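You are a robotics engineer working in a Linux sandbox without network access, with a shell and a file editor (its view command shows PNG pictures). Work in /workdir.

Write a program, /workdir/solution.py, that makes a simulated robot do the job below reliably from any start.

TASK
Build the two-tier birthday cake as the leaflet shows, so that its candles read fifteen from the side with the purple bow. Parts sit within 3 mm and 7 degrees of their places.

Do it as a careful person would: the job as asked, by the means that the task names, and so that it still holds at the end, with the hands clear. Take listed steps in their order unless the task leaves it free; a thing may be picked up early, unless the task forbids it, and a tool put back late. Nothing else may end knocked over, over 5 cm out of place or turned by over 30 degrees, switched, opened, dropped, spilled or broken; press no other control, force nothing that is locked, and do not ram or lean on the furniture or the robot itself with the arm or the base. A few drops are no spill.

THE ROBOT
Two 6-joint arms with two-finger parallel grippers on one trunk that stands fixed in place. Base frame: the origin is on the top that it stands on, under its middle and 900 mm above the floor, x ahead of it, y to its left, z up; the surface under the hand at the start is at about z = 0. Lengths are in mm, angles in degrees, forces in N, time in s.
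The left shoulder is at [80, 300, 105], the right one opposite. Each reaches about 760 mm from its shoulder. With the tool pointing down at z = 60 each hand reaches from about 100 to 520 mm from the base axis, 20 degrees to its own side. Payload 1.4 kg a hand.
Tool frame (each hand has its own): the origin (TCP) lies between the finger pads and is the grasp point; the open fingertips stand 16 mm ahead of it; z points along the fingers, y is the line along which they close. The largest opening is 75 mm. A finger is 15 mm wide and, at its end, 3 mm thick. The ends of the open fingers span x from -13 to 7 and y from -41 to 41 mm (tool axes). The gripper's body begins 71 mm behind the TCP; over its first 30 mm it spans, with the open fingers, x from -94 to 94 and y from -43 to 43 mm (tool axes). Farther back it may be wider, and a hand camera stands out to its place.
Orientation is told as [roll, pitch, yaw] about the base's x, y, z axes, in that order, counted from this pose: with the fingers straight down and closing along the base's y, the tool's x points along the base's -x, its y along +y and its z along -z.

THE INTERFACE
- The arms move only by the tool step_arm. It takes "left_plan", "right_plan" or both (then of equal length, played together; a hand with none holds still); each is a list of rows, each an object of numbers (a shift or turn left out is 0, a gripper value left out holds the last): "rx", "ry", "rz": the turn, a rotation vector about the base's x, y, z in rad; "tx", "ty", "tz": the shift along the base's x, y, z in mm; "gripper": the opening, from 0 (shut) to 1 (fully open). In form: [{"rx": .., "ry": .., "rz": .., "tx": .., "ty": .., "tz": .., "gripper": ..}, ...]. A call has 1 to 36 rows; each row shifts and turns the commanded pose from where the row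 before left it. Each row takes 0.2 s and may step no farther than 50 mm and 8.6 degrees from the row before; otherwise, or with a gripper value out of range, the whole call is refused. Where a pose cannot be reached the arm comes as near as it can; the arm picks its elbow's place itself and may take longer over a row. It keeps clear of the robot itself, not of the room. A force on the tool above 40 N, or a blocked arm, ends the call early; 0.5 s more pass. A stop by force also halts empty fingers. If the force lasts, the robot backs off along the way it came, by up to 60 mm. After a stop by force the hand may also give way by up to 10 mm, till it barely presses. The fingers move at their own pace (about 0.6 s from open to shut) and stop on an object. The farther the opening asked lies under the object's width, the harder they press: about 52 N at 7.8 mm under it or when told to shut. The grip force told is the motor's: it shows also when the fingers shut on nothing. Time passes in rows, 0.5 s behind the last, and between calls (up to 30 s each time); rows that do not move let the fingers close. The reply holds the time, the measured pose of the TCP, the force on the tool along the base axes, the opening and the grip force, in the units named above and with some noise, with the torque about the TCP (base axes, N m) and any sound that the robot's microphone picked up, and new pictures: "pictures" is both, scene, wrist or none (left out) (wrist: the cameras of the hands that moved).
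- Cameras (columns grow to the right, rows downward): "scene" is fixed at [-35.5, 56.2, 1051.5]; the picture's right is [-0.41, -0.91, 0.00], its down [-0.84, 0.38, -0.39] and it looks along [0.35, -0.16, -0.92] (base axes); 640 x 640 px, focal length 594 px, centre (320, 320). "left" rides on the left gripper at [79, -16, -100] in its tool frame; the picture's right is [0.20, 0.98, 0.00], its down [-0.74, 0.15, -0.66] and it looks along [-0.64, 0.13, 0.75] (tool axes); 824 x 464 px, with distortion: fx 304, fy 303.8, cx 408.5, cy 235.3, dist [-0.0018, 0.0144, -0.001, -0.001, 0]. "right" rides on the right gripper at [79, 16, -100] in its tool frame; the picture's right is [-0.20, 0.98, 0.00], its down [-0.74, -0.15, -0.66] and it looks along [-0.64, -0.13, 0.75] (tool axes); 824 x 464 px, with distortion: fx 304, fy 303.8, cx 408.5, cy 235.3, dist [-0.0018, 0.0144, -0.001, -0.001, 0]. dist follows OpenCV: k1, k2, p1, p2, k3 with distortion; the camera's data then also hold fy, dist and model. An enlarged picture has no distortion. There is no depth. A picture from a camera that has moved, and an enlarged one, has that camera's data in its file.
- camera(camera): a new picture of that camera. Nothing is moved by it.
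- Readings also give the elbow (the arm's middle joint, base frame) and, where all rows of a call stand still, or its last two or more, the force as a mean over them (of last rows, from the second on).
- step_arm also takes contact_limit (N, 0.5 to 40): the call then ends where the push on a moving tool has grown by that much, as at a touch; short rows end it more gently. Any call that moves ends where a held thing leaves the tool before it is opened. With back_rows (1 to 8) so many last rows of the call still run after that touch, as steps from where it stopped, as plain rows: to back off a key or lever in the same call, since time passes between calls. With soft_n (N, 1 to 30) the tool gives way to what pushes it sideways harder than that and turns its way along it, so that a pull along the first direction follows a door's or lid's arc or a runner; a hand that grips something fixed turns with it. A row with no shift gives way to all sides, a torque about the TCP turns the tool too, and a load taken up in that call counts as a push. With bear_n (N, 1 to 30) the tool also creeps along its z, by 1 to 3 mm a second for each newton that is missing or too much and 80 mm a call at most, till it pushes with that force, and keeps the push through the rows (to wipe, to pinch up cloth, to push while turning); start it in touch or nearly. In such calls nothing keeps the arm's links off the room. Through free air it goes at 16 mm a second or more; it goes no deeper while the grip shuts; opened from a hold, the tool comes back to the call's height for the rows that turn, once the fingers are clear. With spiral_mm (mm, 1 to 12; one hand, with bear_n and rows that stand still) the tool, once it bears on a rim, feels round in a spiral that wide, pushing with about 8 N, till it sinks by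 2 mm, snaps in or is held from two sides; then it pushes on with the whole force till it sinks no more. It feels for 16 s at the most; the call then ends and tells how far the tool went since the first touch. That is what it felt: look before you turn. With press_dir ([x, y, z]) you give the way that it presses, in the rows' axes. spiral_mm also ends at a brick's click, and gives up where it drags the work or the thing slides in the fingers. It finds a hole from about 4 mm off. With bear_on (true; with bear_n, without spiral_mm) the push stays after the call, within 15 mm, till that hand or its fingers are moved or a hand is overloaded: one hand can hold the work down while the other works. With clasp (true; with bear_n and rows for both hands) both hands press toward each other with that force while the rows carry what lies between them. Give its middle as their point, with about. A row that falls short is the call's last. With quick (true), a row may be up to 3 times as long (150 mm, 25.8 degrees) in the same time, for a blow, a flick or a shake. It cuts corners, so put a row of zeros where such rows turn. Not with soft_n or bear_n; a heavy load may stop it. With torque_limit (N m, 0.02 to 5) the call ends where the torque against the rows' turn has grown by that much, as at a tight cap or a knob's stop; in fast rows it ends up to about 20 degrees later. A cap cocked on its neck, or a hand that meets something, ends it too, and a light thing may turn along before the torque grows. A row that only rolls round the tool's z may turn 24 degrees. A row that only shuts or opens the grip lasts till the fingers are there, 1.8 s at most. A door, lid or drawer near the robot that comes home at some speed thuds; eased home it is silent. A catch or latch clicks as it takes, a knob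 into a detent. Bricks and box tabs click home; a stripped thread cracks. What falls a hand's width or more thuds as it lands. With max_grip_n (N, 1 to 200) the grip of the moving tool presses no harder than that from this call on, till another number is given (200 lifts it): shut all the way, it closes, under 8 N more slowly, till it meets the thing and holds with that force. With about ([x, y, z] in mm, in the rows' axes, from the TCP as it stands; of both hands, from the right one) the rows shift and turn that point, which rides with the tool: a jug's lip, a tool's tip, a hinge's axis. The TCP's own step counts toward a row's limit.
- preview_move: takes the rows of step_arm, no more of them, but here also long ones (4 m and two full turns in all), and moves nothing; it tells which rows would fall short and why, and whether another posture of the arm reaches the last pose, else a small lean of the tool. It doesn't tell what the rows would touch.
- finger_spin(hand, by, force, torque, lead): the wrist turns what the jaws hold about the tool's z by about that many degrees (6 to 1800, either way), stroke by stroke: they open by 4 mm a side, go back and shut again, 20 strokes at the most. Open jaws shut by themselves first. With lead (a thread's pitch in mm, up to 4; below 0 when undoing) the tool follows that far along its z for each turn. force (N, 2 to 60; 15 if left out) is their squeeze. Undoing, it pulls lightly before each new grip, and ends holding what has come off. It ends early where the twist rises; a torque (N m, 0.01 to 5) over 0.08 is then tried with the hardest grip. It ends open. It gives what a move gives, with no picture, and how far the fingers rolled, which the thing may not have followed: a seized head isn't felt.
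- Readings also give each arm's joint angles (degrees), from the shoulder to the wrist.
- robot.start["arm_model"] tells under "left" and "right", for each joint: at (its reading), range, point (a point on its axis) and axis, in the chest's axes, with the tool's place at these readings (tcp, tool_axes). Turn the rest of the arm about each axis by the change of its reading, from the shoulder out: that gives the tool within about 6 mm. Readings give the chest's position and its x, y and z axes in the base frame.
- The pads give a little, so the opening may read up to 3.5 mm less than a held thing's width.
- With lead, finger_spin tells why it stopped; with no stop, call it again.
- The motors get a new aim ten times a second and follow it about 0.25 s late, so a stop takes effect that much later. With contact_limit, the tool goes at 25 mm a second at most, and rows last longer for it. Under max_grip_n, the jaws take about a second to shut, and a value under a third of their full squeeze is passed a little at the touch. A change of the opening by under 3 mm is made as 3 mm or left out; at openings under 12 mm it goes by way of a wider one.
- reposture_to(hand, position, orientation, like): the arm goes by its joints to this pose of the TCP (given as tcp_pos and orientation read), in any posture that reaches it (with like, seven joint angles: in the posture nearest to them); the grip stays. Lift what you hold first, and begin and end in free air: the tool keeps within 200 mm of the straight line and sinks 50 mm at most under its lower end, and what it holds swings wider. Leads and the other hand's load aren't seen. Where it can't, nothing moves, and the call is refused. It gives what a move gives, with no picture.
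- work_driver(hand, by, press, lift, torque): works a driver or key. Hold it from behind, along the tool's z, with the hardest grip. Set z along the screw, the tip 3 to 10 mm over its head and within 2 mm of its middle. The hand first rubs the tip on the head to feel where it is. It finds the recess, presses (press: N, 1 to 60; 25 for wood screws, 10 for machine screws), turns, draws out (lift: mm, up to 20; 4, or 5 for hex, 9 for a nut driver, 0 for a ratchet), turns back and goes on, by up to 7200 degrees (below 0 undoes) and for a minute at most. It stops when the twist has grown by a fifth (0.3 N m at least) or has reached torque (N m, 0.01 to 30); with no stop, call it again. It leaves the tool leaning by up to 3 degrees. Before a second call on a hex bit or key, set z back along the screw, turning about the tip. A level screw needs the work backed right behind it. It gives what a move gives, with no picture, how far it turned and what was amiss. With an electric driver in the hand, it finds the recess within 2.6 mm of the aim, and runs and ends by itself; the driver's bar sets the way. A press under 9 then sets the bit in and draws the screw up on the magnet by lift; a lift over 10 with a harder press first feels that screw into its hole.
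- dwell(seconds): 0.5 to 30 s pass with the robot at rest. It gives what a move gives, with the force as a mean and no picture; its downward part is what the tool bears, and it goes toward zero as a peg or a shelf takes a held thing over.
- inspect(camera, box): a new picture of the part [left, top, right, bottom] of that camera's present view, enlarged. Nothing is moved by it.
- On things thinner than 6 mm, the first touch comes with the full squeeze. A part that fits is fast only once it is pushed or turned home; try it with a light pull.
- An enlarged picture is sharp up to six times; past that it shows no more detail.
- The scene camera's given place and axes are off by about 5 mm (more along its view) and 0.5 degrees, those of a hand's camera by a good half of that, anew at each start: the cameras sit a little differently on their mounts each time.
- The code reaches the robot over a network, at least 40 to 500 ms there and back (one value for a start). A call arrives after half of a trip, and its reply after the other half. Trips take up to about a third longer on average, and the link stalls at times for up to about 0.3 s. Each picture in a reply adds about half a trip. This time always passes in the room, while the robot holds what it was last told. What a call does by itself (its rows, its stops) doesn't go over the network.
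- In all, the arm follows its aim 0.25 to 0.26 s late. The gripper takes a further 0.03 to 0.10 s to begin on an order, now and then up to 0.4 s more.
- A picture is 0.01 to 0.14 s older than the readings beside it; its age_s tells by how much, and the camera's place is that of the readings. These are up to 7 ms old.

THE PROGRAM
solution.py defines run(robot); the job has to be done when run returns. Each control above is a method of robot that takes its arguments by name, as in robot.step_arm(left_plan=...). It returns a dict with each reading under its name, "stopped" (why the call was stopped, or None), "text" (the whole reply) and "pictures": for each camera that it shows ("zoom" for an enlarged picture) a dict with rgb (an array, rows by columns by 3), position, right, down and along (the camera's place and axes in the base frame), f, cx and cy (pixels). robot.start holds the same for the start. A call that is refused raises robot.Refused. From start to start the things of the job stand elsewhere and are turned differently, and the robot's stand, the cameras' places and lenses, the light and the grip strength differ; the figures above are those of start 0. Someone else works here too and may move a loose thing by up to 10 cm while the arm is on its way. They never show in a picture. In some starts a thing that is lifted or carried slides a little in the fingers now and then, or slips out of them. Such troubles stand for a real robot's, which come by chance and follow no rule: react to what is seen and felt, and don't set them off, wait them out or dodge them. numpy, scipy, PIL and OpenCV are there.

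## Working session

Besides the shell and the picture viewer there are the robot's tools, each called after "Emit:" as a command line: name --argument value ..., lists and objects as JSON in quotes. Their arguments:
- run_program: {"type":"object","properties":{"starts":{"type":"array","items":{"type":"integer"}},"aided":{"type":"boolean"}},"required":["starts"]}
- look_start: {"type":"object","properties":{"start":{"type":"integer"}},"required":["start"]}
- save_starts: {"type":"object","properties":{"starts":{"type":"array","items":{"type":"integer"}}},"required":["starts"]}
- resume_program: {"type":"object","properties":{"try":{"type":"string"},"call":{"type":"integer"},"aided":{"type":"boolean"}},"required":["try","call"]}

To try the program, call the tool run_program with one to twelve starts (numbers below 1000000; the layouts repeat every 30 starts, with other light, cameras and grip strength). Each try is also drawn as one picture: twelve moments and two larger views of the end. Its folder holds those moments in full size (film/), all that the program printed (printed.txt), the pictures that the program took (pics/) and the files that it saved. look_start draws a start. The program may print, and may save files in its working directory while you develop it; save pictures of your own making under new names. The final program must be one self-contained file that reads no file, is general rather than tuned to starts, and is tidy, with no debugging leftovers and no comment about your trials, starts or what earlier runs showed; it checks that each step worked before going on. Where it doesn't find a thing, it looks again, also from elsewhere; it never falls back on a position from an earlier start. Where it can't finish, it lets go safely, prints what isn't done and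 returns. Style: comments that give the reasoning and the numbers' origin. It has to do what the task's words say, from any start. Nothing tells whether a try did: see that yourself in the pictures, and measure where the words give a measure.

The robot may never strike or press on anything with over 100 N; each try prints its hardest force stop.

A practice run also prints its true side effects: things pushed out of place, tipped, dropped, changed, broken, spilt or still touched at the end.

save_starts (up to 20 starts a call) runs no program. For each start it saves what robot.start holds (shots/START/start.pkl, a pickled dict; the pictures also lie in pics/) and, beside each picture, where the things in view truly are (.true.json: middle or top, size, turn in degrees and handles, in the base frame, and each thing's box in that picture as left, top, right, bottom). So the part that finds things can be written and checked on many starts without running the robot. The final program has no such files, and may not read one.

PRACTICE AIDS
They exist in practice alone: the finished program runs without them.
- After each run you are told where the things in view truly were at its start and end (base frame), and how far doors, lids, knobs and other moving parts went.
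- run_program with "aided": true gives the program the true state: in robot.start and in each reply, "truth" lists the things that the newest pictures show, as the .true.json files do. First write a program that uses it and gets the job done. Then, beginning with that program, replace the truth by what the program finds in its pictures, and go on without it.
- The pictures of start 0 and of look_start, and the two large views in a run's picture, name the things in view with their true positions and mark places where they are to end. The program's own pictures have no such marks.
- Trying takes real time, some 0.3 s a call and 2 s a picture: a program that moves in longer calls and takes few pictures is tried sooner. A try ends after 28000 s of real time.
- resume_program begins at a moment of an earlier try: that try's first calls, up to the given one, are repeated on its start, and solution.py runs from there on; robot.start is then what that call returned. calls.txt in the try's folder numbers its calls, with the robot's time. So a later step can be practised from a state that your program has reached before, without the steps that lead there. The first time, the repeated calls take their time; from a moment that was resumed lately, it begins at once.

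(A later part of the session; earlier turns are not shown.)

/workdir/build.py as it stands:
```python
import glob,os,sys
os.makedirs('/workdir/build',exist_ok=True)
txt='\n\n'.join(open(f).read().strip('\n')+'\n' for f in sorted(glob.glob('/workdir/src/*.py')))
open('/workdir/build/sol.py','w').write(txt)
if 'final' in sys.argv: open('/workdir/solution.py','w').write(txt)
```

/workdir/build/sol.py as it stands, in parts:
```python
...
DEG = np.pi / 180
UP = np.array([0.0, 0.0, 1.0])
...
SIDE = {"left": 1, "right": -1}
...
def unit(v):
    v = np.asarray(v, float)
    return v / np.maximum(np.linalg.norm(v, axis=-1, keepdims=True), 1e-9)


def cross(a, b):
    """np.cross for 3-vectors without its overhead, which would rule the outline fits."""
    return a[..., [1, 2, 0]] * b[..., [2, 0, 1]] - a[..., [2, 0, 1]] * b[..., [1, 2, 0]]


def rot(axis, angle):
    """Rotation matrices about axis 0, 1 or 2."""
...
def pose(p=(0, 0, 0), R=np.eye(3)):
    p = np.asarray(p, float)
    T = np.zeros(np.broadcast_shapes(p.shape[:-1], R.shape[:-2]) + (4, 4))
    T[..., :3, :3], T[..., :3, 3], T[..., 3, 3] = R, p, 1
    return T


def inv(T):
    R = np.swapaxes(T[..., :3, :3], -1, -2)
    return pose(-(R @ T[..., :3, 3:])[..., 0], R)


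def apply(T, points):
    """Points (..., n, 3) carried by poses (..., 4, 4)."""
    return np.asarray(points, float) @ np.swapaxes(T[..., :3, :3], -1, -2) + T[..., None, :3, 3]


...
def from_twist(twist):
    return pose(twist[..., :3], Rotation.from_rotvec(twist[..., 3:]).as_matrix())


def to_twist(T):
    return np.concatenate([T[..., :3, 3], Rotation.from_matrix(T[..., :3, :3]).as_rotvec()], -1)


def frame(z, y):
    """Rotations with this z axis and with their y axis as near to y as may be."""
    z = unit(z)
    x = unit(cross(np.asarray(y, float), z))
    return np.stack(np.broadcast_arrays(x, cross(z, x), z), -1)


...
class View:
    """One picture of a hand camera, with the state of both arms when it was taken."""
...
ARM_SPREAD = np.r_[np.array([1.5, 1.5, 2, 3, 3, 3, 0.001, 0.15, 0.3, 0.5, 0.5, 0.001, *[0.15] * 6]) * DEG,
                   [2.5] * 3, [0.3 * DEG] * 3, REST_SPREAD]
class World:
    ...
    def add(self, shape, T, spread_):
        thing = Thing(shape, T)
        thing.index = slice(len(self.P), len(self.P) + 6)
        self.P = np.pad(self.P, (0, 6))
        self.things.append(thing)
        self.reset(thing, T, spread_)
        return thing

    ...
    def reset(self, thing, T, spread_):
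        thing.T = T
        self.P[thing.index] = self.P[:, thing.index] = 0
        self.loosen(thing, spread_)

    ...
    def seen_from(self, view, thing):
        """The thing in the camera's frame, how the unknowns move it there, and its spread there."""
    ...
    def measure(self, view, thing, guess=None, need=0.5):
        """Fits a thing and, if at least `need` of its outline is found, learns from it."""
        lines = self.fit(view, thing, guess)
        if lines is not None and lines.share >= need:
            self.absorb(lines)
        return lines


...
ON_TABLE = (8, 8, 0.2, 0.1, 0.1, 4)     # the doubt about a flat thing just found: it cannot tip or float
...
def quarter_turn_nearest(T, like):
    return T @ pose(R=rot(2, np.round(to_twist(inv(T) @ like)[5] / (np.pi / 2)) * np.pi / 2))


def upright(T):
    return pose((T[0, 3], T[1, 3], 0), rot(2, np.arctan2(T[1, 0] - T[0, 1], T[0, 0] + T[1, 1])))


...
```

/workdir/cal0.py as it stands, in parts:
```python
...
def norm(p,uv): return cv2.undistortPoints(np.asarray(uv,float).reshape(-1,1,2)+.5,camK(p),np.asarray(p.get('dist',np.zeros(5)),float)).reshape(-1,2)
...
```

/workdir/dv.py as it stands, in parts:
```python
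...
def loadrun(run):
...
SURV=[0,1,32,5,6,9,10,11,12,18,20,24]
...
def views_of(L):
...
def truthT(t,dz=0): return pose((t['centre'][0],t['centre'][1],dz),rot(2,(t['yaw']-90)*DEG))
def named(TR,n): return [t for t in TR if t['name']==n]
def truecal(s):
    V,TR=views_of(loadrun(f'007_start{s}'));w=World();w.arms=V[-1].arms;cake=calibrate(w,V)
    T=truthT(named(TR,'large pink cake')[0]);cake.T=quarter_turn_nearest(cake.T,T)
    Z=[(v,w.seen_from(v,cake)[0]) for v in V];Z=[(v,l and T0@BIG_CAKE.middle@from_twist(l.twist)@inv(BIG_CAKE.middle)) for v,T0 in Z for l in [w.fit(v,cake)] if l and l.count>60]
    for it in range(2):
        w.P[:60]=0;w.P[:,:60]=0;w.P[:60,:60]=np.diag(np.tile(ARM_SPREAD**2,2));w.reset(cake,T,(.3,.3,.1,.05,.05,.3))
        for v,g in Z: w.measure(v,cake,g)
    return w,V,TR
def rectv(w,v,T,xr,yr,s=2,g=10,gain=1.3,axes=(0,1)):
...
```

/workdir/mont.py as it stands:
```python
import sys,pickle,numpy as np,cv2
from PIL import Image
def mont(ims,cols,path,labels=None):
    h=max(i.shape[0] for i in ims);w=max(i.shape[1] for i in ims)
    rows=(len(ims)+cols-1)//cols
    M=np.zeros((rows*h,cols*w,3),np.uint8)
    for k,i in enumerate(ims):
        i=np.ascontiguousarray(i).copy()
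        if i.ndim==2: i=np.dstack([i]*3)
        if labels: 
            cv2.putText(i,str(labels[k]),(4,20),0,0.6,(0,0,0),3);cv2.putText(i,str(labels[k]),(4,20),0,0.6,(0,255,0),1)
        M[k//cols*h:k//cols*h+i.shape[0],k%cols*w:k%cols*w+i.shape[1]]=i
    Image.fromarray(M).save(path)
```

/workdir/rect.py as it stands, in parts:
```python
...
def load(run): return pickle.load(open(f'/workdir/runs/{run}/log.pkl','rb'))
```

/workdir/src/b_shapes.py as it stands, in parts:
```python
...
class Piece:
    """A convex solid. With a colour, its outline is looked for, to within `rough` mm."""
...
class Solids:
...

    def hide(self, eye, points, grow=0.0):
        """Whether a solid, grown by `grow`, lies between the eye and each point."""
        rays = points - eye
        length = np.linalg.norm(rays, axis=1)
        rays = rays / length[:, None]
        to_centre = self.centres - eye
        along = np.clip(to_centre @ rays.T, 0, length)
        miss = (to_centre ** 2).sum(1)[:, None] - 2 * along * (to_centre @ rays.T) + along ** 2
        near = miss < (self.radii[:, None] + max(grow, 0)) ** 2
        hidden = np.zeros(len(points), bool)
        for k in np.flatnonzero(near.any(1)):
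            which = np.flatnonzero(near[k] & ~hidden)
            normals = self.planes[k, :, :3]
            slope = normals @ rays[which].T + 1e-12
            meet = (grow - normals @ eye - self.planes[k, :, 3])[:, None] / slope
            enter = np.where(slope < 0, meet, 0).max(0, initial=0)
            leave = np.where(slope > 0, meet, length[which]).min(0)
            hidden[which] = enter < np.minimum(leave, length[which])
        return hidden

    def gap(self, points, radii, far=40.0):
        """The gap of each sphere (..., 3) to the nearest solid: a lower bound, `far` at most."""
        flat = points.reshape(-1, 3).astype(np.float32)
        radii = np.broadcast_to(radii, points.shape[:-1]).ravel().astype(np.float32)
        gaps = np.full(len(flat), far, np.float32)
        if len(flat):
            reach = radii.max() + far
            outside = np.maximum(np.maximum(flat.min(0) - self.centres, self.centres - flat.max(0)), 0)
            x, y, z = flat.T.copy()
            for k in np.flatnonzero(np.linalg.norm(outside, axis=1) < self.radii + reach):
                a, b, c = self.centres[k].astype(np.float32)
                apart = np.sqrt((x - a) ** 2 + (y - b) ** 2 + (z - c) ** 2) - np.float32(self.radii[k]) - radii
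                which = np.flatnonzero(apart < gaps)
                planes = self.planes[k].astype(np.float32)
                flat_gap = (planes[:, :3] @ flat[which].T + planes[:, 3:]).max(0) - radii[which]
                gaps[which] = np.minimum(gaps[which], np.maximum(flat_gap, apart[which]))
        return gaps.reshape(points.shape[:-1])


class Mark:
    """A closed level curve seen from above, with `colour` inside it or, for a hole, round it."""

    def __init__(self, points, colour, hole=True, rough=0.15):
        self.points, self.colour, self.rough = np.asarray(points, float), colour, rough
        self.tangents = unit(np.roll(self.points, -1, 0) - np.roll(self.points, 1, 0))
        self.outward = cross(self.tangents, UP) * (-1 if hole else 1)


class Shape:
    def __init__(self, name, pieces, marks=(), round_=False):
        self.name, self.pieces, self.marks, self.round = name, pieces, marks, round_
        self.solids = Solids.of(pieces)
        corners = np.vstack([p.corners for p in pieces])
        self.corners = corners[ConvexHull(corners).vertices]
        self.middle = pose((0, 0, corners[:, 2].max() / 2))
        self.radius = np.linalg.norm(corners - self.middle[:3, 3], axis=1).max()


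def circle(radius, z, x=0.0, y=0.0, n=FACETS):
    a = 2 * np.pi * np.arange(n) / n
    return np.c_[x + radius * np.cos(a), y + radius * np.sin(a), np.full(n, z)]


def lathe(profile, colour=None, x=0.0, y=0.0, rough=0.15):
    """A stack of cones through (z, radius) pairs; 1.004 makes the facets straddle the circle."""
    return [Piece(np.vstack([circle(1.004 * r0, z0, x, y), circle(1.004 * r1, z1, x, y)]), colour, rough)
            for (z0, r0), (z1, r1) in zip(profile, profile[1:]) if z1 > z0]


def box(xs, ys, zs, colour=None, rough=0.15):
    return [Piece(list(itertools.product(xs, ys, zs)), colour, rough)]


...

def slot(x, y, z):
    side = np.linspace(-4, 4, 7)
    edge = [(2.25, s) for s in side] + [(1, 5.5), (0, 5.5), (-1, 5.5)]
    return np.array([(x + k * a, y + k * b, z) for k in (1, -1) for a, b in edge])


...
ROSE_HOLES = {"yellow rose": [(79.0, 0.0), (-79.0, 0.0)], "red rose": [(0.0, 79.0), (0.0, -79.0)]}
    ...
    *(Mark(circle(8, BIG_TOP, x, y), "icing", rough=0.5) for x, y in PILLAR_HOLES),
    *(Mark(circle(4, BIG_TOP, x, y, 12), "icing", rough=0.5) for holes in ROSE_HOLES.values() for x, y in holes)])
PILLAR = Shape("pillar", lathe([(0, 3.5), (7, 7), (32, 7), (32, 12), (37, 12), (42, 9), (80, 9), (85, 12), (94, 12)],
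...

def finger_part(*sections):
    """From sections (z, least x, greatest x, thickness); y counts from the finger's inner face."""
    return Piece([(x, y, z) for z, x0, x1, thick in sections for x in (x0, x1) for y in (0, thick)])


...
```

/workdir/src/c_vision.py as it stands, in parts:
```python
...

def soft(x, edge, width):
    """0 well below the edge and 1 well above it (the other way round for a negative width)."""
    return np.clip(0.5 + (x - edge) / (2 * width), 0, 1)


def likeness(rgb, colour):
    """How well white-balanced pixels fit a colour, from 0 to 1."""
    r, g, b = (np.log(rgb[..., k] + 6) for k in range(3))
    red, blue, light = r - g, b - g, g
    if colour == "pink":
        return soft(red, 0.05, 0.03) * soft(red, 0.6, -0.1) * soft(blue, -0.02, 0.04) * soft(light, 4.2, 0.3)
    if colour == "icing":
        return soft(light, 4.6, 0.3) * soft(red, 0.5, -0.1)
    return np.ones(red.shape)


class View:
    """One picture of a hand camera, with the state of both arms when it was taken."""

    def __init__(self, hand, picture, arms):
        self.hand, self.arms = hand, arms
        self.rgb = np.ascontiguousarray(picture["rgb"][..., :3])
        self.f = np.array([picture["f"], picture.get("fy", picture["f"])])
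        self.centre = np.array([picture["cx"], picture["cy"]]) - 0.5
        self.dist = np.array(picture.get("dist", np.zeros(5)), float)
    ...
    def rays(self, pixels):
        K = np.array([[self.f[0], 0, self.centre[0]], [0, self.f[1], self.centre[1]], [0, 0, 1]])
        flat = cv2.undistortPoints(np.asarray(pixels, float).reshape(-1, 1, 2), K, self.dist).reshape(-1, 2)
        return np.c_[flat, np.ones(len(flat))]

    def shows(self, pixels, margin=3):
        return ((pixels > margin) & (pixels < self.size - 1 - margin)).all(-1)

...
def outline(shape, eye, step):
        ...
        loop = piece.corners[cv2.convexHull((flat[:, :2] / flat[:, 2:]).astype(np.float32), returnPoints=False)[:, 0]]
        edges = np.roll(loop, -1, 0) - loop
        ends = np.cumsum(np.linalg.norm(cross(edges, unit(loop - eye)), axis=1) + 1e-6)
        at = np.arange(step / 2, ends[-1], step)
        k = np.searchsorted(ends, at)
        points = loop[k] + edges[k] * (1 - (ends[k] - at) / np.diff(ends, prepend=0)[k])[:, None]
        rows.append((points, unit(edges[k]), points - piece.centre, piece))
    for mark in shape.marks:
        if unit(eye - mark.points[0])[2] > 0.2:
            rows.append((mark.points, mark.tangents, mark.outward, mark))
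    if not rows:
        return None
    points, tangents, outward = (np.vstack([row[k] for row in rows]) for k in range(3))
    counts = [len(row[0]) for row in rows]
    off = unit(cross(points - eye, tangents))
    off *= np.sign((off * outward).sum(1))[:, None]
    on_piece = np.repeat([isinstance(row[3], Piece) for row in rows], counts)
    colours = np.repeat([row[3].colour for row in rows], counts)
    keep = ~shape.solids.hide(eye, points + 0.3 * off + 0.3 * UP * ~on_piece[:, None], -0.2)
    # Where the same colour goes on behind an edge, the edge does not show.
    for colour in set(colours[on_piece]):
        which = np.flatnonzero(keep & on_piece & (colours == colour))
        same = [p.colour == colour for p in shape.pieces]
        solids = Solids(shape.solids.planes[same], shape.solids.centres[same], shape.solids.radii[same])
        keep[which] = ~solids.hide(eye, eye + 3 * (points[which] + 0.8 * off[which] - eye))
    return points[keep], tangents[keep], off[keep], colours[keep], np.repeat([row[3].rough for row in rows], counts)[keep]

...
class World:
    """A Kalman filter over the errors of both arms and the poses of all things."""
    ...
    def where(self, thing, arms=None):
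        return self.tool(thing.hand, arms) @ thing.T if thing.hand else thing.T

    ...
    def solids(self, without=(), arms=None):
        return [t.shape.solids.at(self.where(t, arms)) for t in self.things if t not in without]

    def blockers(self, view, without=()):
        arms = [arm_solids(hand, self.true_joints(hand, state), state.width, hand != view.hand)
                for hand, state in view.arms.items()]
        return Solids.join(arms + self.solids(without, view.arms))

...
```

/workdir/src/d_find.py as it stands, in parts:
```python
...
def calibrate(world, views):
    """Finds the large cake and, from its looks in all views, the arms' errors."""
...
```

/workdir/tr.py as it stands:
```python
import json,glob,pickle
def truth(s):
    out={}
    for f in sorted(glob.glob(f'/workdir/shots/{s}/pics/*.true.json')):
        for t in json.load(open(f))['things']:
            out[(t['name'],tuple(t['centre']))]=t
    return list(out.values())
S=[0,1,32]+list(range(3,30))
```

View /workdir/tmp/a.png

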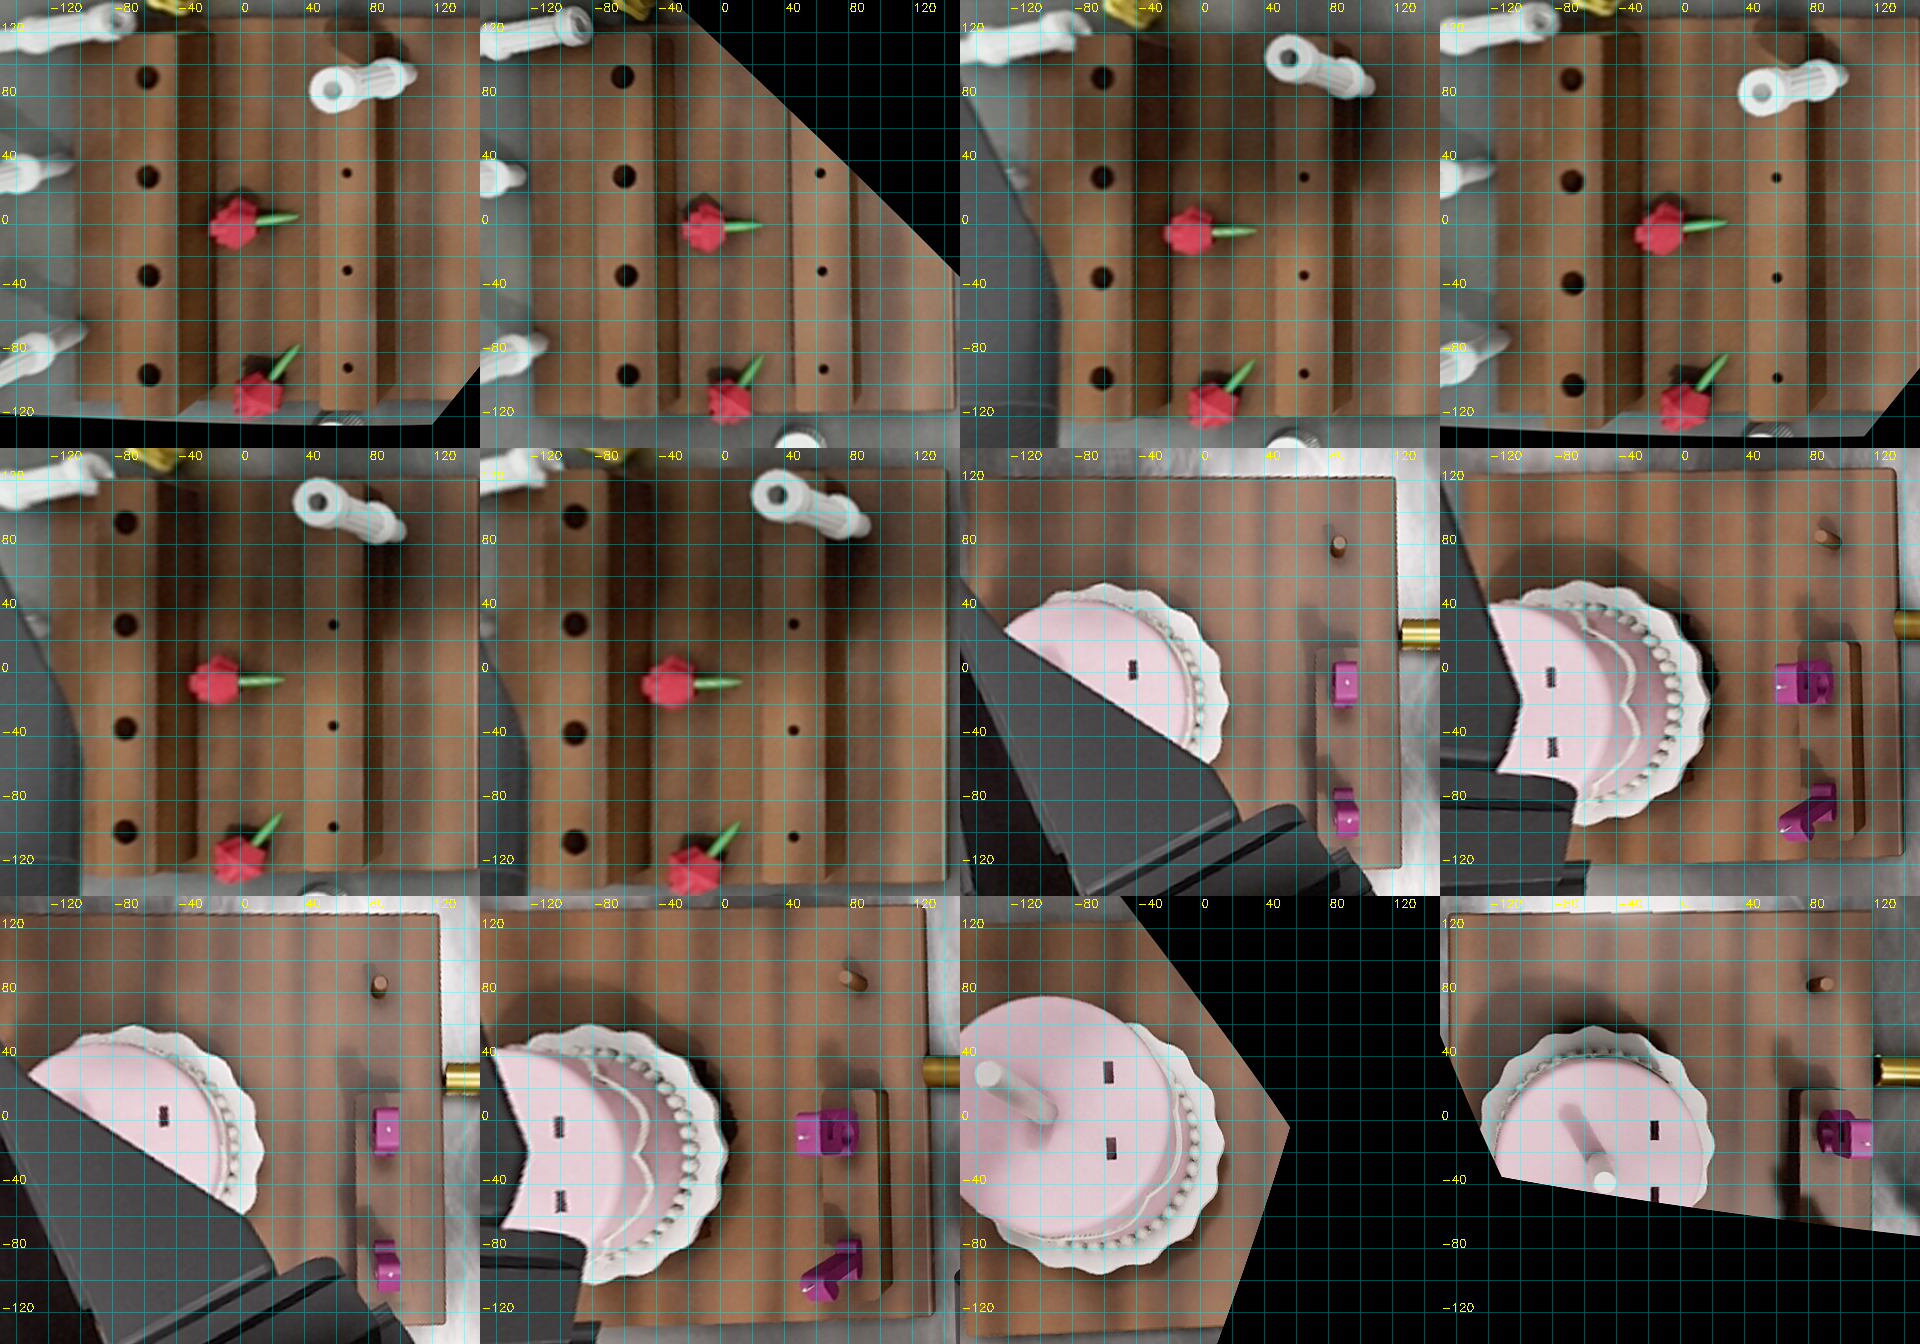

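```bash
cd /workdir; cat > exp/t3.py <<'E'
import sys;sys.path.insert(0,'/workdir')
from dv import *
ims=[]
class W:
    def camera(s,v): return v.T
for s in (13,9,3,24):
    r=pickle.load(open(f'shots/{s}/start.pkl','rb'));p=r['pictures']['scene']
    if s==24: p=pickle.load(open('runs/010_start24/log.pkl','rb'))[5][2]['pictures']['scene']
    from tr import truth
    t=named(truth(s),'leaflet')[0];v=View('scene',p,None);v.T=pose(p['position'],frame(p['along'],p['down']))
    ims.append(rectv(W(),v,truthT(t)@pose((0,-210 if s!=24 else 210,0)),(-130,130),(-20,290),1.6,20,1,(0,2)))
w,V,TR=truecal(0);Lf=[v for v in V if v.hand=='left'];T=truthT(named(TR,'leaflet')[0])
for i in (6,7,9,11): ims.append(rectv(w,Lf[i],T@pose((0,-210,0)),(-130,130),(-20,290),1.6,20,1,(0,2)))
mont(ims,4,'tmp/a.png')
from tr import S
for s in S:
    T=truth(s);print(s,[(t['name'][:14],t['centre'][:2],t['yaw']) for t in T if t['name'] in('leaflet','water bottle','dark trimmings board')],sorted({t['name'] for t in T if not any(k in t['name'] for k in ('cake','rose','candle','crown','board','leaflet','bottle'))})) if s in(0,1,32,3,8,9,11,16,26) else 0
print({t['name']:t['size'] for s in S for t in truth(s)})
E
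python3 exp/t3.py
```

```text
Traceback (most recent call last):
  File "/workdir/exp/t3.py", line 10, in <module>
    t=named(truth(s),'leaflet')[0];v=View('scene',p,None);v.T=pose(p['position'],frame(p['along'],p['down']))
      ~~~~~~~~~~~~~~~~~~~~~~~~~^^^
IndexError: list index out of range
```

View /workdir/tmp/a.png

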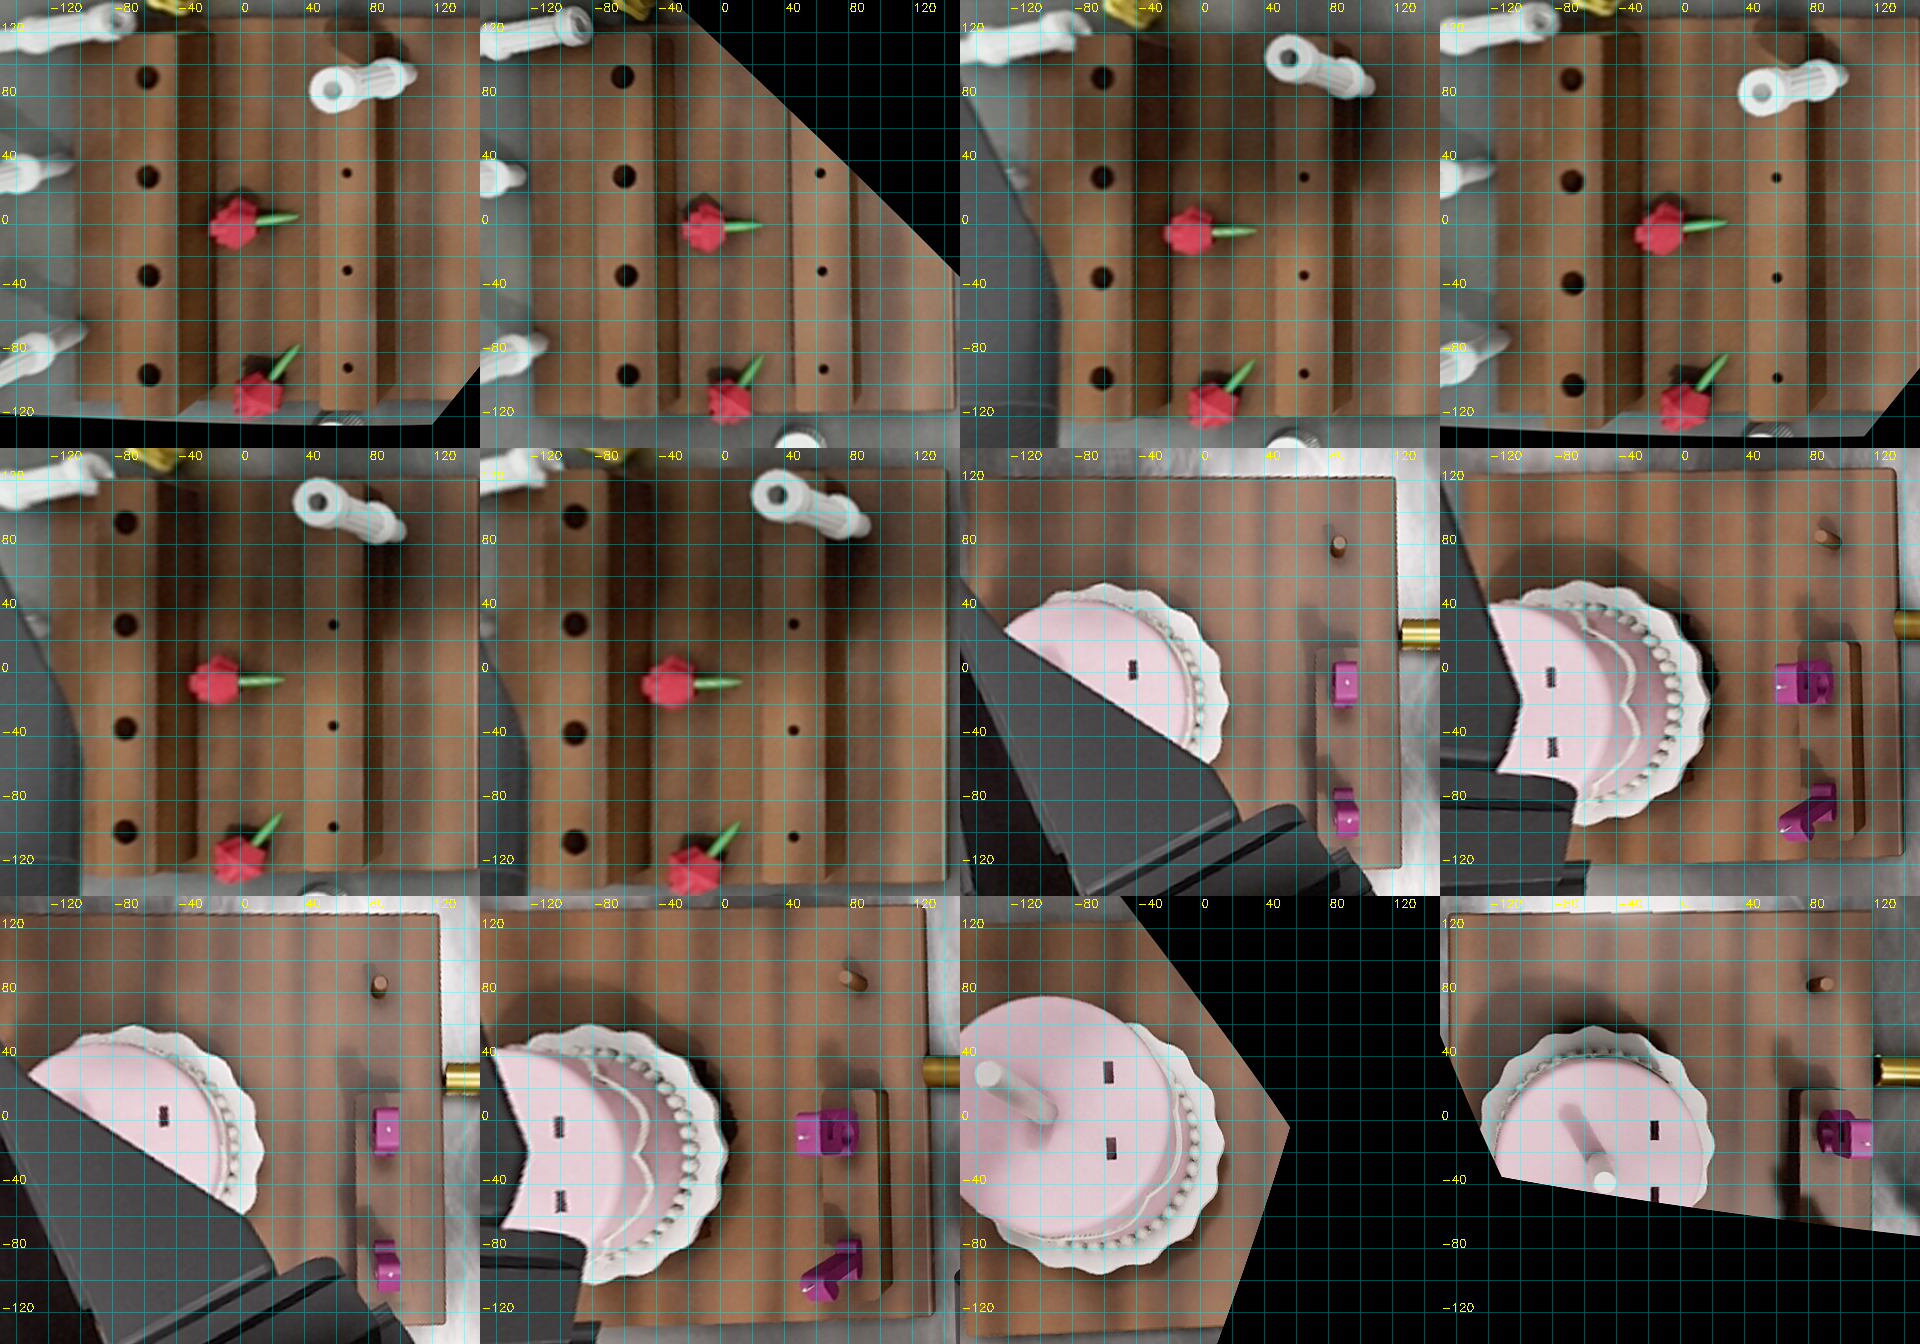

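```bash
cd /workdir; rm -f tmp/a.png; sed -i 's/for s in (13,9,3,24):/for s in (9,10,24):/; s/for i in (6,7,9,11): ims/for i in (7,9,11): ims/; s/mont(ims,4,/mont(ims,6,/; s/(-20,290),1.6/(-20,290),1.2/g' exp/t3.py; python3 exp/t3.py
```

```text
Traceback (most recent call last):
  File "/workdir/exp/t3.py", line 10, in <module>
    t=named(truth(s),'leaflet')[0];v=View('scene',p,None);v.T=pose(p['position'],frame(p['along'],p['down']))
      ~~~~~~~~~~~~~~~~~~~~~~~~~^^^
IndexError: list index out of range
```

View /workdir/tmp/a.png

```text
The path /workdir/tmp/a.png does not exist. Please provide a valid path.
```

```bash
cd /workdir; sed -i "s/t=named(truth(s),'leaflet')\[0\]/t=named([t for n,k,r in pickle.load(open(f'runs\/007_start{s}\/log.pkl','rb')) for t in r.get('truth',[])],'leaflet')[0]/" exp/t3.py; python3 exp/t3.py
```

```text
0 [('dark trimmings', [418.0, 205.0], -90.0), ('leaflet', [548.0, -170.0], -90.0)] []
1 [('dark trimmings', [418.0, 355.0], -90.0)] ['purple mug']
32 [] ['purple mug']
3 [('dark trimmings', [418.0, 255.0], -90.0), ('leaflet', [554.0, -113.0], -91.0), ('water bottle', [678.0, 304.0], -98.0)] []
8 [('dark trimmings', [421.0, 340.0], -90.0)] []
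9 [('dark trimmings', [418.0, 305.0], -90.0)] []
11 [('dark trimmings', [407.0, 202.0], -91.0)] []
16 [('dark trimmings', [426.0, 239.0], -90.0), ('leaflet', [548.0, -120.0], -90.0)] []
26 [('dark trimmings', [418.0, 305.0], -90.0), ('leaflet', [553.0, -77.0], -91.0)] ['purple mug']
{'large pink cake': [240.0, 240.0, 80.0], 'white cake pillar': [24.0, 24.0, 94.0], 'red rose pick': [32.0, 32.0, 48.0], 'yellow rose pick': [32.0, 32.0, 48.0], 'small pink cake': [148.0, 148.0, 102.0], 'purple one candle': [23.0, 12.0, 64.0], 'gold crown topper': [38.0, 38.0, 70.0], 'water bottle cap': [32.0, 32.0, 14.0], 'dark trimmings board': [260.0, 280.0, 44.0], 'leaflet': [420.0, 193.0, 265.0], 'dark tier board': [260.0, 280.0, 30.0], 'purple five candle': [23.0, 12.0, 64.0], 'purple mug': [115.0, 76.0, 91.0], 'water bottle': [65.0, 63.0, 212.0]}
```

View /workdir/tmp/a.png

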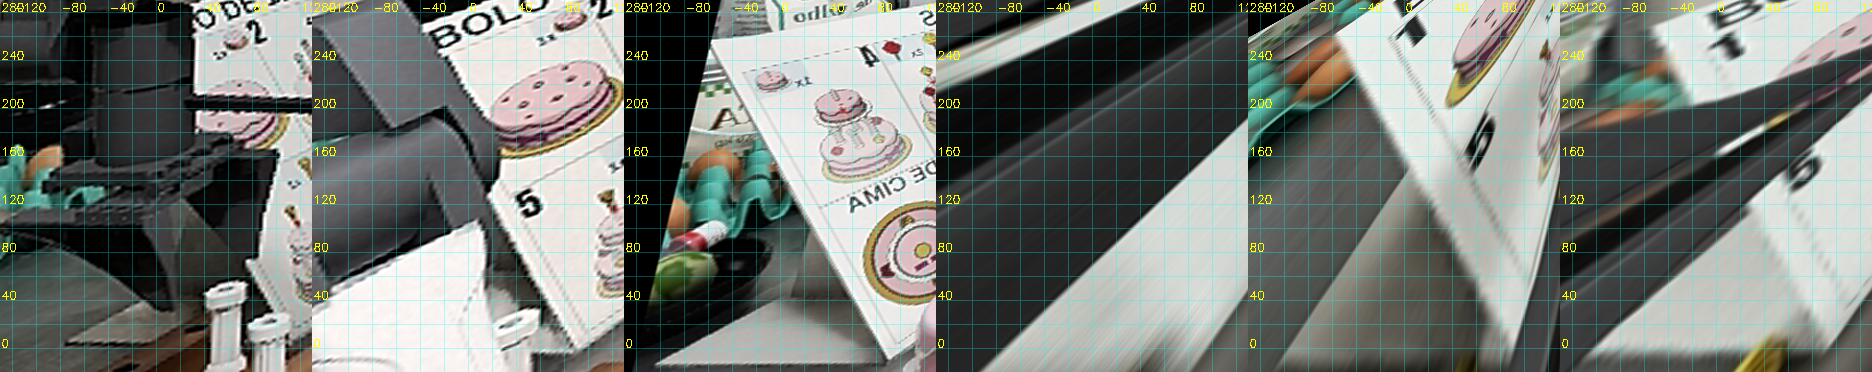

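```bash
cd /workdir; python3 - <<'E'
s=open('src/b_shapes.py').read()
a=s.index('    def hide(self');b=s.index('    def gap(self')
s=s[:a]+'''    def first_hit(self, eye, rays, grow=0.0):
        """How far each unit ray goes from the eye till it meets a solid, grown by `grow`."""
        to_centre = self.centres - eye
        along = np.maximum(to_centre @ rays.T, 0)
        near = (to_centre ** 2).sum(1)[:, None] - along ** 2 < (self.radii[:, None] + max(grow, 0)) ** 2
        hit = np.full(len(rays), np.inf)
        for k in np.flatnonzero(near.any(1)):
            which = np.flatnonzero(near[k])
            normals = self.planes[k, :, :3]
            slope = normals @ rays[which].T + 1e-12
            meet = (grow - normals @ eye - self.planes[k, :, 3])[:, None] / slope
            enter = np.where(slope < 0, meet, 0).max(0, initial=0)
            leave = np.where(slope > 0, meet, np.inf).min(0)
            hit[which] = np.minimum(hit[which], np.where(enter < leave, enter, np.inf))
        return hit

    def hide(self, eye, points, grow=0.0):
        return self.first_hit(eye, unit(points - eye), grow) < np.linalg.norm(points - eye, axis=1)

'''+s[b:]
a=s.index('class Mark:');b=s.index('class Shape:')
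s=s[:a]+'''class Mark:
    """A flat curve, anticlockwise from its visible side, with `colour` round it or inside it."""

    def __init__(self, points, colour, hole=True, rough=0.15):
        self.points, self.colour, self.rough = np.asarray(points, float), colour, rough
        self.tangents = unit(np.roll(self.points, -1, 0) - np.roll(self.points, 1, 0))
        self.normal = unit(cross(self.points - self.points.mean(0), self.tangents).sum(0))
        self.outward = cross(self.tangents, self.normal) * (-1 if hole else 1)


'''+s[b:]
s=s.replace('''def slot(x, y, z):''','''def border(corners, step):
    corners = np.array(corners, float)
    return np.vstack([np.linspace(a, b, int(np.linalg.norm(b - a) / step) + 2)[1:-1]
                      for a, b in zip(corners, np.roll(corners, -1, 0))])


def slot(x, y, z):''')
s=s.replace('''for holes in ROSE_HOLES.values() for x, y in holes)])''','''for holes in ROSE_HOLES.values() for x, y in holes),
    Mark(circle(120, 2, n=120), "gold", False, 0.7)])''')
s=s.replace('''

def finger_part''','''
PLANK = box((-140, 140), (-130, 130), (0, 10), "wood", 0.7)
RAIL_HOLES = (-93, -31, 31, 93)
BOARDS = {
    "left": Shape("trimmings board",
                  PLANK + box((-78, -42), (-120, 120), (10, 44)) + box((42, 78), (-120, 120), (10, 37)),
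                  [Mark(circle(r, z, x, y, n), "wood", rough=0.3)
                   for x, z, r, n in ((-60, 44, 7.6, 20), (60, 37, 3.3, 12)) for y in RAIL_HOLES]),
    "right": Shape("tier board", PLANK + box((83, 117), (-112, 17), (10, 30)) + lathe([(10, 5), (30, 5)], None, 100, 85)
                   + box((-105, 15), (-80, 40), (10, 22)))}
PAGE = [(96, -210, 1), (96, 210, 1), (-55, 210, 263), (-55, -210, 263)]
LEAFLET = Shape("leaflet", [Piece(PAGE + [(-97, y, 0) for y in (-210, 210)])],
                [Mark(border(PAGE, 9), "white", False, 1.5)])
BOTTLE = Shape("bottle", lathe([(0, 33), (165, 33), (212, 15)]), round_=True)
BOTTLE_CAP = Shape("bottle cap", lathe([(0, 16), (14, 16)], "white"), round_=True)


def finger_part''')
open('src/b_shapes.py','w').write(s)
s=open('src/c_vision.py').read()
a=s.index('def likeness');b=s.index('class View:')
s=s[:a]+'''# For each colour the ranges of log(red / green), log(blue / green) and log(green) that it keeps
# in light and shade, each with the width of its soft ends.
ANY = (-9, 9, 1)
COLOURS = {
    "white": ((-0.09, 0.07, 0.04), (-0.1, 0.08, 0.04), (5.0, 9, 0.25)),
    "icing": ((-0.1, 0.5, 0.1), ANY, (4.6, 9, 0.3)),
    "pink": ((0.04, 0.6, 0.025), (-0.03, 0.3, 0.04), (4.2, 9, 0.3)),
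    "wood": ((0.14, 0.8, 0.06), (-0.8, -0.03, 0.06), (2.8, 5.2, 0.2)),
    "gold": ((0.0, 0.7, 0.06), (-9, -0.55, 0.15), (3.3, 9, 0.3)),
    "yellow": ((-0.08, 0.3, 0.08), (-9, -0.45, 0.15), (4.0, 9, 0.3)),
    "red": ((0.75, 9, 0.15), (-0.25, 0.5, 0.1), ANY),
    "green": ((-9, -0.2, 0.1), (-9, -0.2, 0.1), (3.5, 9, 0.3)),
    "purple": ((0.4, 9, 0.15), (0.4, 9, 0.1), ANY),
}


def likeness(rgb, colour):
    """How well white-balanced pixels fit a colour, from 0 to 1."""
    r, g, b = (np.log(rgb[..., k] + 6) for k in range(3))
    fit = 1
    for x, (low, high, width) in zip((r - g, b - g, g), COLOURS[colour]):
        fit = fit * np.clip(0.5 + np.minimum(x - low, high - x) / (2 * width), 0, 1)
    return fit


'''+s[b:]
a=s.index('def soft(');b=s.index('# For each colour')
s=s[:a]+s[b:]
s=s.replace('if unit(eye - mark.points[0])[2] > 0.2:','if unit(eye - mark.points[0]) @ mark.normal > 0.2:')
s=s.replace("keep = ~shape.solids.hide(eye, points + 0.3 * off + 0.3 * UP * ~on_piece[:, None], -0.2)","keep = ~shape.solids.hide(eye, points + 0.3 * off * on_piece[:, None] + 4 * unit(eye - points) * ~on_piece[:, None], -0.2)")
open('src/c_vision.py','w').write(s)
E
cat >> src/d_find.py <<'E'


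class Votes:
    """For each cell of a box, how far the views that see it agree that it has each colour."""

    def __init__(self, world, views, colours, low, high, cell, without=()):
        self.low, self.cell = np.array(low, float), cell
        axes = [np.arange(a, b + 0.01, cell, dtype=np.float32) for a, b in zip(low, high)]
        shape = tuple(len(a) for a in axes)
        cells = np.stack(np.meshgrid(*axes, indexing="ij"), -1).reshape(shape[0], -1, 3)
        sums, self.seen = {c: np.zeros(cells.shape[:2], np.float32) for c in colours}, np.zeros(cells.shape[:2], np.float32)
        for view in views:
            camera = world.camera(view)
            # The known solids' depth, for every sixth pixel.
            coarse = np.stack(np.meshgrid(*(np.arange(0, n + 5, 6) for n in view.size)), -1)
            depth = world.blockers(view, without).first_hit(camera[:3, 3], unit(view.rays(coarse)) @ camera[:3, :3].T, 1)
            depth = np.minimum(depth, 5000).reshape(coarse.shape[:2]).astype(np.float32)
            local = (cells - camera[:3, 3].astype(np.float32)) @ camera[:3, :3].astype(np.float32)
            pixels = view.pixels(local).astype(np.float32)
            distance = np.sqrt(np.einsum("ijk,ijk->ij", local, local))
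            free = distance < cv2.remap(depth, pixels / 6, None, cv2.INTER_NEAREST) + 6
            weight = free * view.shows(pixels) * np.minimum(1, 450 / distance)
            self.seen += weight
            rgb = view.rgb / view.cast
            for colour in colours:
                sums[colour] += weight * cv2.remap(likeness(rgb, colour), pixels, None, cv2.INTER_LINEAR)
        # Half a doubting view is added, so that a cell seen once cannot win outright.
        self.share = {c: (sums[c] / (self.seen + 0.5)).reshape(shape) for c in colours}
        self.seen = self.seen.reshape(shape)

    def at(self, colour, points):
        index = np.moveaxis((points - self.low) / self.cell, -1, 0)
        return ndimage.map_coordinates(self.share[colour], index, order=1)


def find_flat(votes, colour, rim, xs, ys):
    """The level pose, facing the robot within 25 degrees, that has the colour just inside a rim."""
    inward = unit(rim.points.mean(0) - rim.points)
    best, steps = np.zeros(3), (xs, ys, np.arange(-25, 26, 5))
    for _ in range(2):
        tries = best + np.stack(np.meshgrid(*steps), -1).reshape(-1, 3)
        T = pose(tries * (1, 1, 0), rot(2, np.pi + tries[:, 2] * DEG))
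        merit = (votes.at(colour, apply(T, rim.points + 14 * inward))
                 - votes.at(colour, apply(T, rim.points - 14 * inward))).mean(1)
        best, steps = tries[merit.argmax()], (np.arange(-12, 13, 3), np.arange(-12, 13, 3), np.arange(-5, 5.1, 1.25))
    return T[merit.argmax()], merit.max()
E
cat > exp/t4.py <<'E'
import sys;sys.path.insert(0,'/workdir')
from dv import *
for s in SURV:
    V,TR=views_of(loadrun(f'007_start{s}'));w=World();w.arms=V[-1].arms;t0=time.process_time()
    cake=calibrate(w,V)
    vo=Votes(w,V,['wood','white'],(60,-700,8),(800,640,280),12)
    rim=Mark(border([(140,-130,10),(140,130,10),(-140,130,10),(-140,-130,10)],30),'wood')
    o=[]
    for h,n in (('left','dark trimmings board'),('right','dark tier board')):
        T,m=find_flat(vo,'wood',rim,np.arange(160,600,15),SIDE[h]*np.arange(60,600,15));o.append((m,T,n))
    T,m=find_flat(vo,'white',Mark(border(PAGE,45),'white'),np.arange(400,700,15),np.arange(-450,250,15));o.append((m,T,'leaflet'))
    print(s,round(time.process_time()-t0,1),[(round(float(m),2),(to_twist(inv(truthT(named(TR,n)[0]))@T)*[1,1,1,1,1,57])[[0,1,5]].round()) for m,T,n in o])
E
python3 exp/t4.py
```

```text
0 2.5 [(0.76, array([ 0., -5.,  1.])), (0.64, array([-14.,   4.,   1.])), (0.62, array([ 1., -2., -1.]))]
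1 1.4 [(0.68, array([ 18., -14.,  -0.])), (0.69, array([ 5., -0.,  1.])), (0.63, array([11., -2., -0.]))]
32 1.6 [(0.65, array([ 0., -2., -1.])), (0.45, array([-6., -3.,  0.])), (0.53, array([-4., 10., -0.]))]
5 1.7 [(0.7, array([-9., -4.,  1.])), (0.63, array([-10.,   0.,   1.])), (0.62, array([-12.,   3.,  -1.]))]
6 2.4 [(0.71, array([ 0., 11., -1.])), (0.61, array([13., 14., -0.])), (0.57, array([13., 17., -1.]))]
9 1.6 [(0.75, array([-6.,  5., -0.])), (0.71, array([ 4.,  3., -2.])), (0.64, array([ 5., 15., -1.]))]
10 1.5 [(0.74, array([-3., -4.,  1.])), (0.63, array([-14.,   4.,  -0.])), (0.6, array([-8., -4., -1.]))]
11 2.1 [(0.78, array([-5.,  4., -0.])), (0.69, array([ 3.,  5., -0.])), (0.63, array([ 4.,  8., -2.]))]
12 1.7 [(0.78, array([ 3.,  6., -0.])), (0.68, array([10.,  6., -0.])), (0.62, array([ 4., 15., -1.]))]
18 2.4 [(0.74, array([-12.,  18.,  -4.])), (0.65, array([15., 12., -3.])), (0.65, array([ 6., 30., -3.]))]
20 1.9 [(0.68, array([-6.,  2., -0.])), (0.65, array([-1.,  5.,  0.])), (0.6, array([ 2.,  3., -1.]))]
24 2.1 [(0.65, array([ -9., -19.,   1.])), (0.62, array([-31.,  -3.,   2.])), (0.58, array([-24., -23.,   1.]))]
```

```bash
cd /workdir; cat >> dv.py <<'E'
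def truthworld(s):
    """world calibrated with the true poses of the landmarks"""
    V,TR=views_of(loadrun(f'007_start{s}'));w=World();w.arms=V[-1].arms;cake=calibrate(w,V)
    T=truthT(named(TR,'large pink cake')[0]);cake.T=quarter_turn_nearest(cake.T,T)
    vo=Votes(w,V,['wood','white'],(60,-700,8),(800,640,280),12)
    rim=Mark(border([(140,-130,10),(140,130,10),(-140,130,10),(-140,-130,10)],30),'wood');tt=[T]
    for h,n in (('left','dark trimmings board'),('right','dark tier board')):
        w.add(BOARDS[h],find_flat(vo,'wood',rim,np.arange(160,600,15),SIDE[h]*np.arange(60,600,15))[0],ON_TABLE);tt.append(truthT(named(TR,n)[0]))
    w.add(LEAFLET,find_flat(vo,'white',Mark(border(PAGE,45),'white'),np.arange(400,700,15),np.arange(-450,250,15))[0],ON_TABLE);tt.append(truthT(named(TR,'leaflet')[0]))
    return w,V,TR,tt
E
cat > exp/t5.py <<'E'
import sys;sys.path.insert(0,'/workdir')
from dv import *
out={}
for s in SURV:
    w,V,TR,tt=truthworld(s);t0=time.process_time();G={}
    for it in range(3):
        if it:
            w.P[:60]=0;w.P[:,:60]=0;w.P[:60,:60]=np.diag(np.tile(ARM_SPREAD**2,2))
            for t in w.things: w.reset(t,upright(t.T),ON_TABLE)
            for (i,k),g in list(G.items()): w.measure(V[i],w.things[k],g)
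        sh=[]
        for i,v in enumerate(V):
            for k,t in enumerate(w.things):
                if (i,k) in G: continue
                T0=w.seen_from(v,t)[0];l=w.measure(v,t,need=.55)
                if l and l.share>=.55: G[i,k]=T0@t.shape.middle@from_twist(l.twist)@inv(t.shape.middle)
                if l: sh.append((i,k,round(l.share,2),l.count))
    print(s,round(time.process_time()-t0,1),len(G),*[(to_twist(inv(T)@t.T)*[1,1,1,1,1,57])[[0,1,5]].round(1) for T,t in zip(tt,w.things)],'missed',[x for x in sh if x[2]<.55 and x[3]>60])
    D=[]
    for (i,k),g in G.items():
        l=w.fit(V[i],w.things[k],g)
        if l: D.append((i,k,V[i].hand,V[i].arms[V[i].hand],l.points,l.pixels+l.normals*l.edges[:,None],l.normals,l.trust,l.noise))
    out[s]=(D,tt,w.errors,[t.T for t in w.things]);v0=V[0];v0.rgb=None
pickle.dump((out,v0),open('tmp/ba.pkl','wb'))
E
python3 exp/t5.py
```

```text
0 1.4 59 [-2.6  1.4  0.5] [-0.8 -2.4  0.5] [-6.5  2.9  1.2] [-4.3 -1.5  0.7] missed []
1 1.3 58 [10.3 -2.4  0.5] [10.6 -5.3  0.4] [ 8.7 -1.6  0.6] [ 9.4 -5.5  0.3] missed []
32 2.2 62 [-3.  -0.7  0.7] [ 0.4 -4.2  0.8] [-6.4  1.6  0.9] [-4.3 -5.3  1. ] missed []
5 1.8 56 [-0.7 -9.3 -0.4] [-8.6 -2.   0.2] [-7.6 -0.7  0.3] [-9.4 -2.   0.5] missed []
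6 2.3 56 [ 9.  10.2 -2.3] [-2.6 13.3 -2.1] [21.3 12.8 -1.8] [12.8 20.1 -2. ] missed [(3, 1, 0.37, 111)]
9 1.4 61 [ 1.8  6.  -1.2] [-5.5  8.2 -1.2] [11.   6.9 -1.7] [ 3.8 11.3 -1.7] missed []
10 1.3 57 [-7.2 -0.   0.8] [-3.6 -3.8  0.7] [-10.6   2.5   0.7] [-8.5 -3.2  0.9] missed []
11 1.3 58 [-2.6  5.5 -0.7] [-7.   5.2 -0.3] [ 2.1  6.5 -0.6] [-2.   7.4 -1.2] missed []
12 1.3 58 [ 7.   1.8 -0.3] [ 1.9  1.8 -0.6] [ 9.1  4.6 -0.2] [ 6.8  4.3 -0.6] missed []
18 1.6 60 [-14.7   0.1  -2.8] [-16.1  21.4  -3. ] [19.6 14.5 -3.3] [ 5.8 29.3 -3. ] missed [(4, 1, 0.33, 109)]
20 1.3 57 [ 0.9 -4.1 -1.2] [-6.   4.6 -0.7] [ 4.3  6.4 -0.4] [ 0.3  7.6 -1. ] missed []
24 1.5 53 [-20.6  -8.8   2.7] [ -8.3 -18.3   2.4] [-34.8  -4.4   2.5] [-22.8 -24.3   2.6] missed [(3, 1, 0.47, 67)]
```

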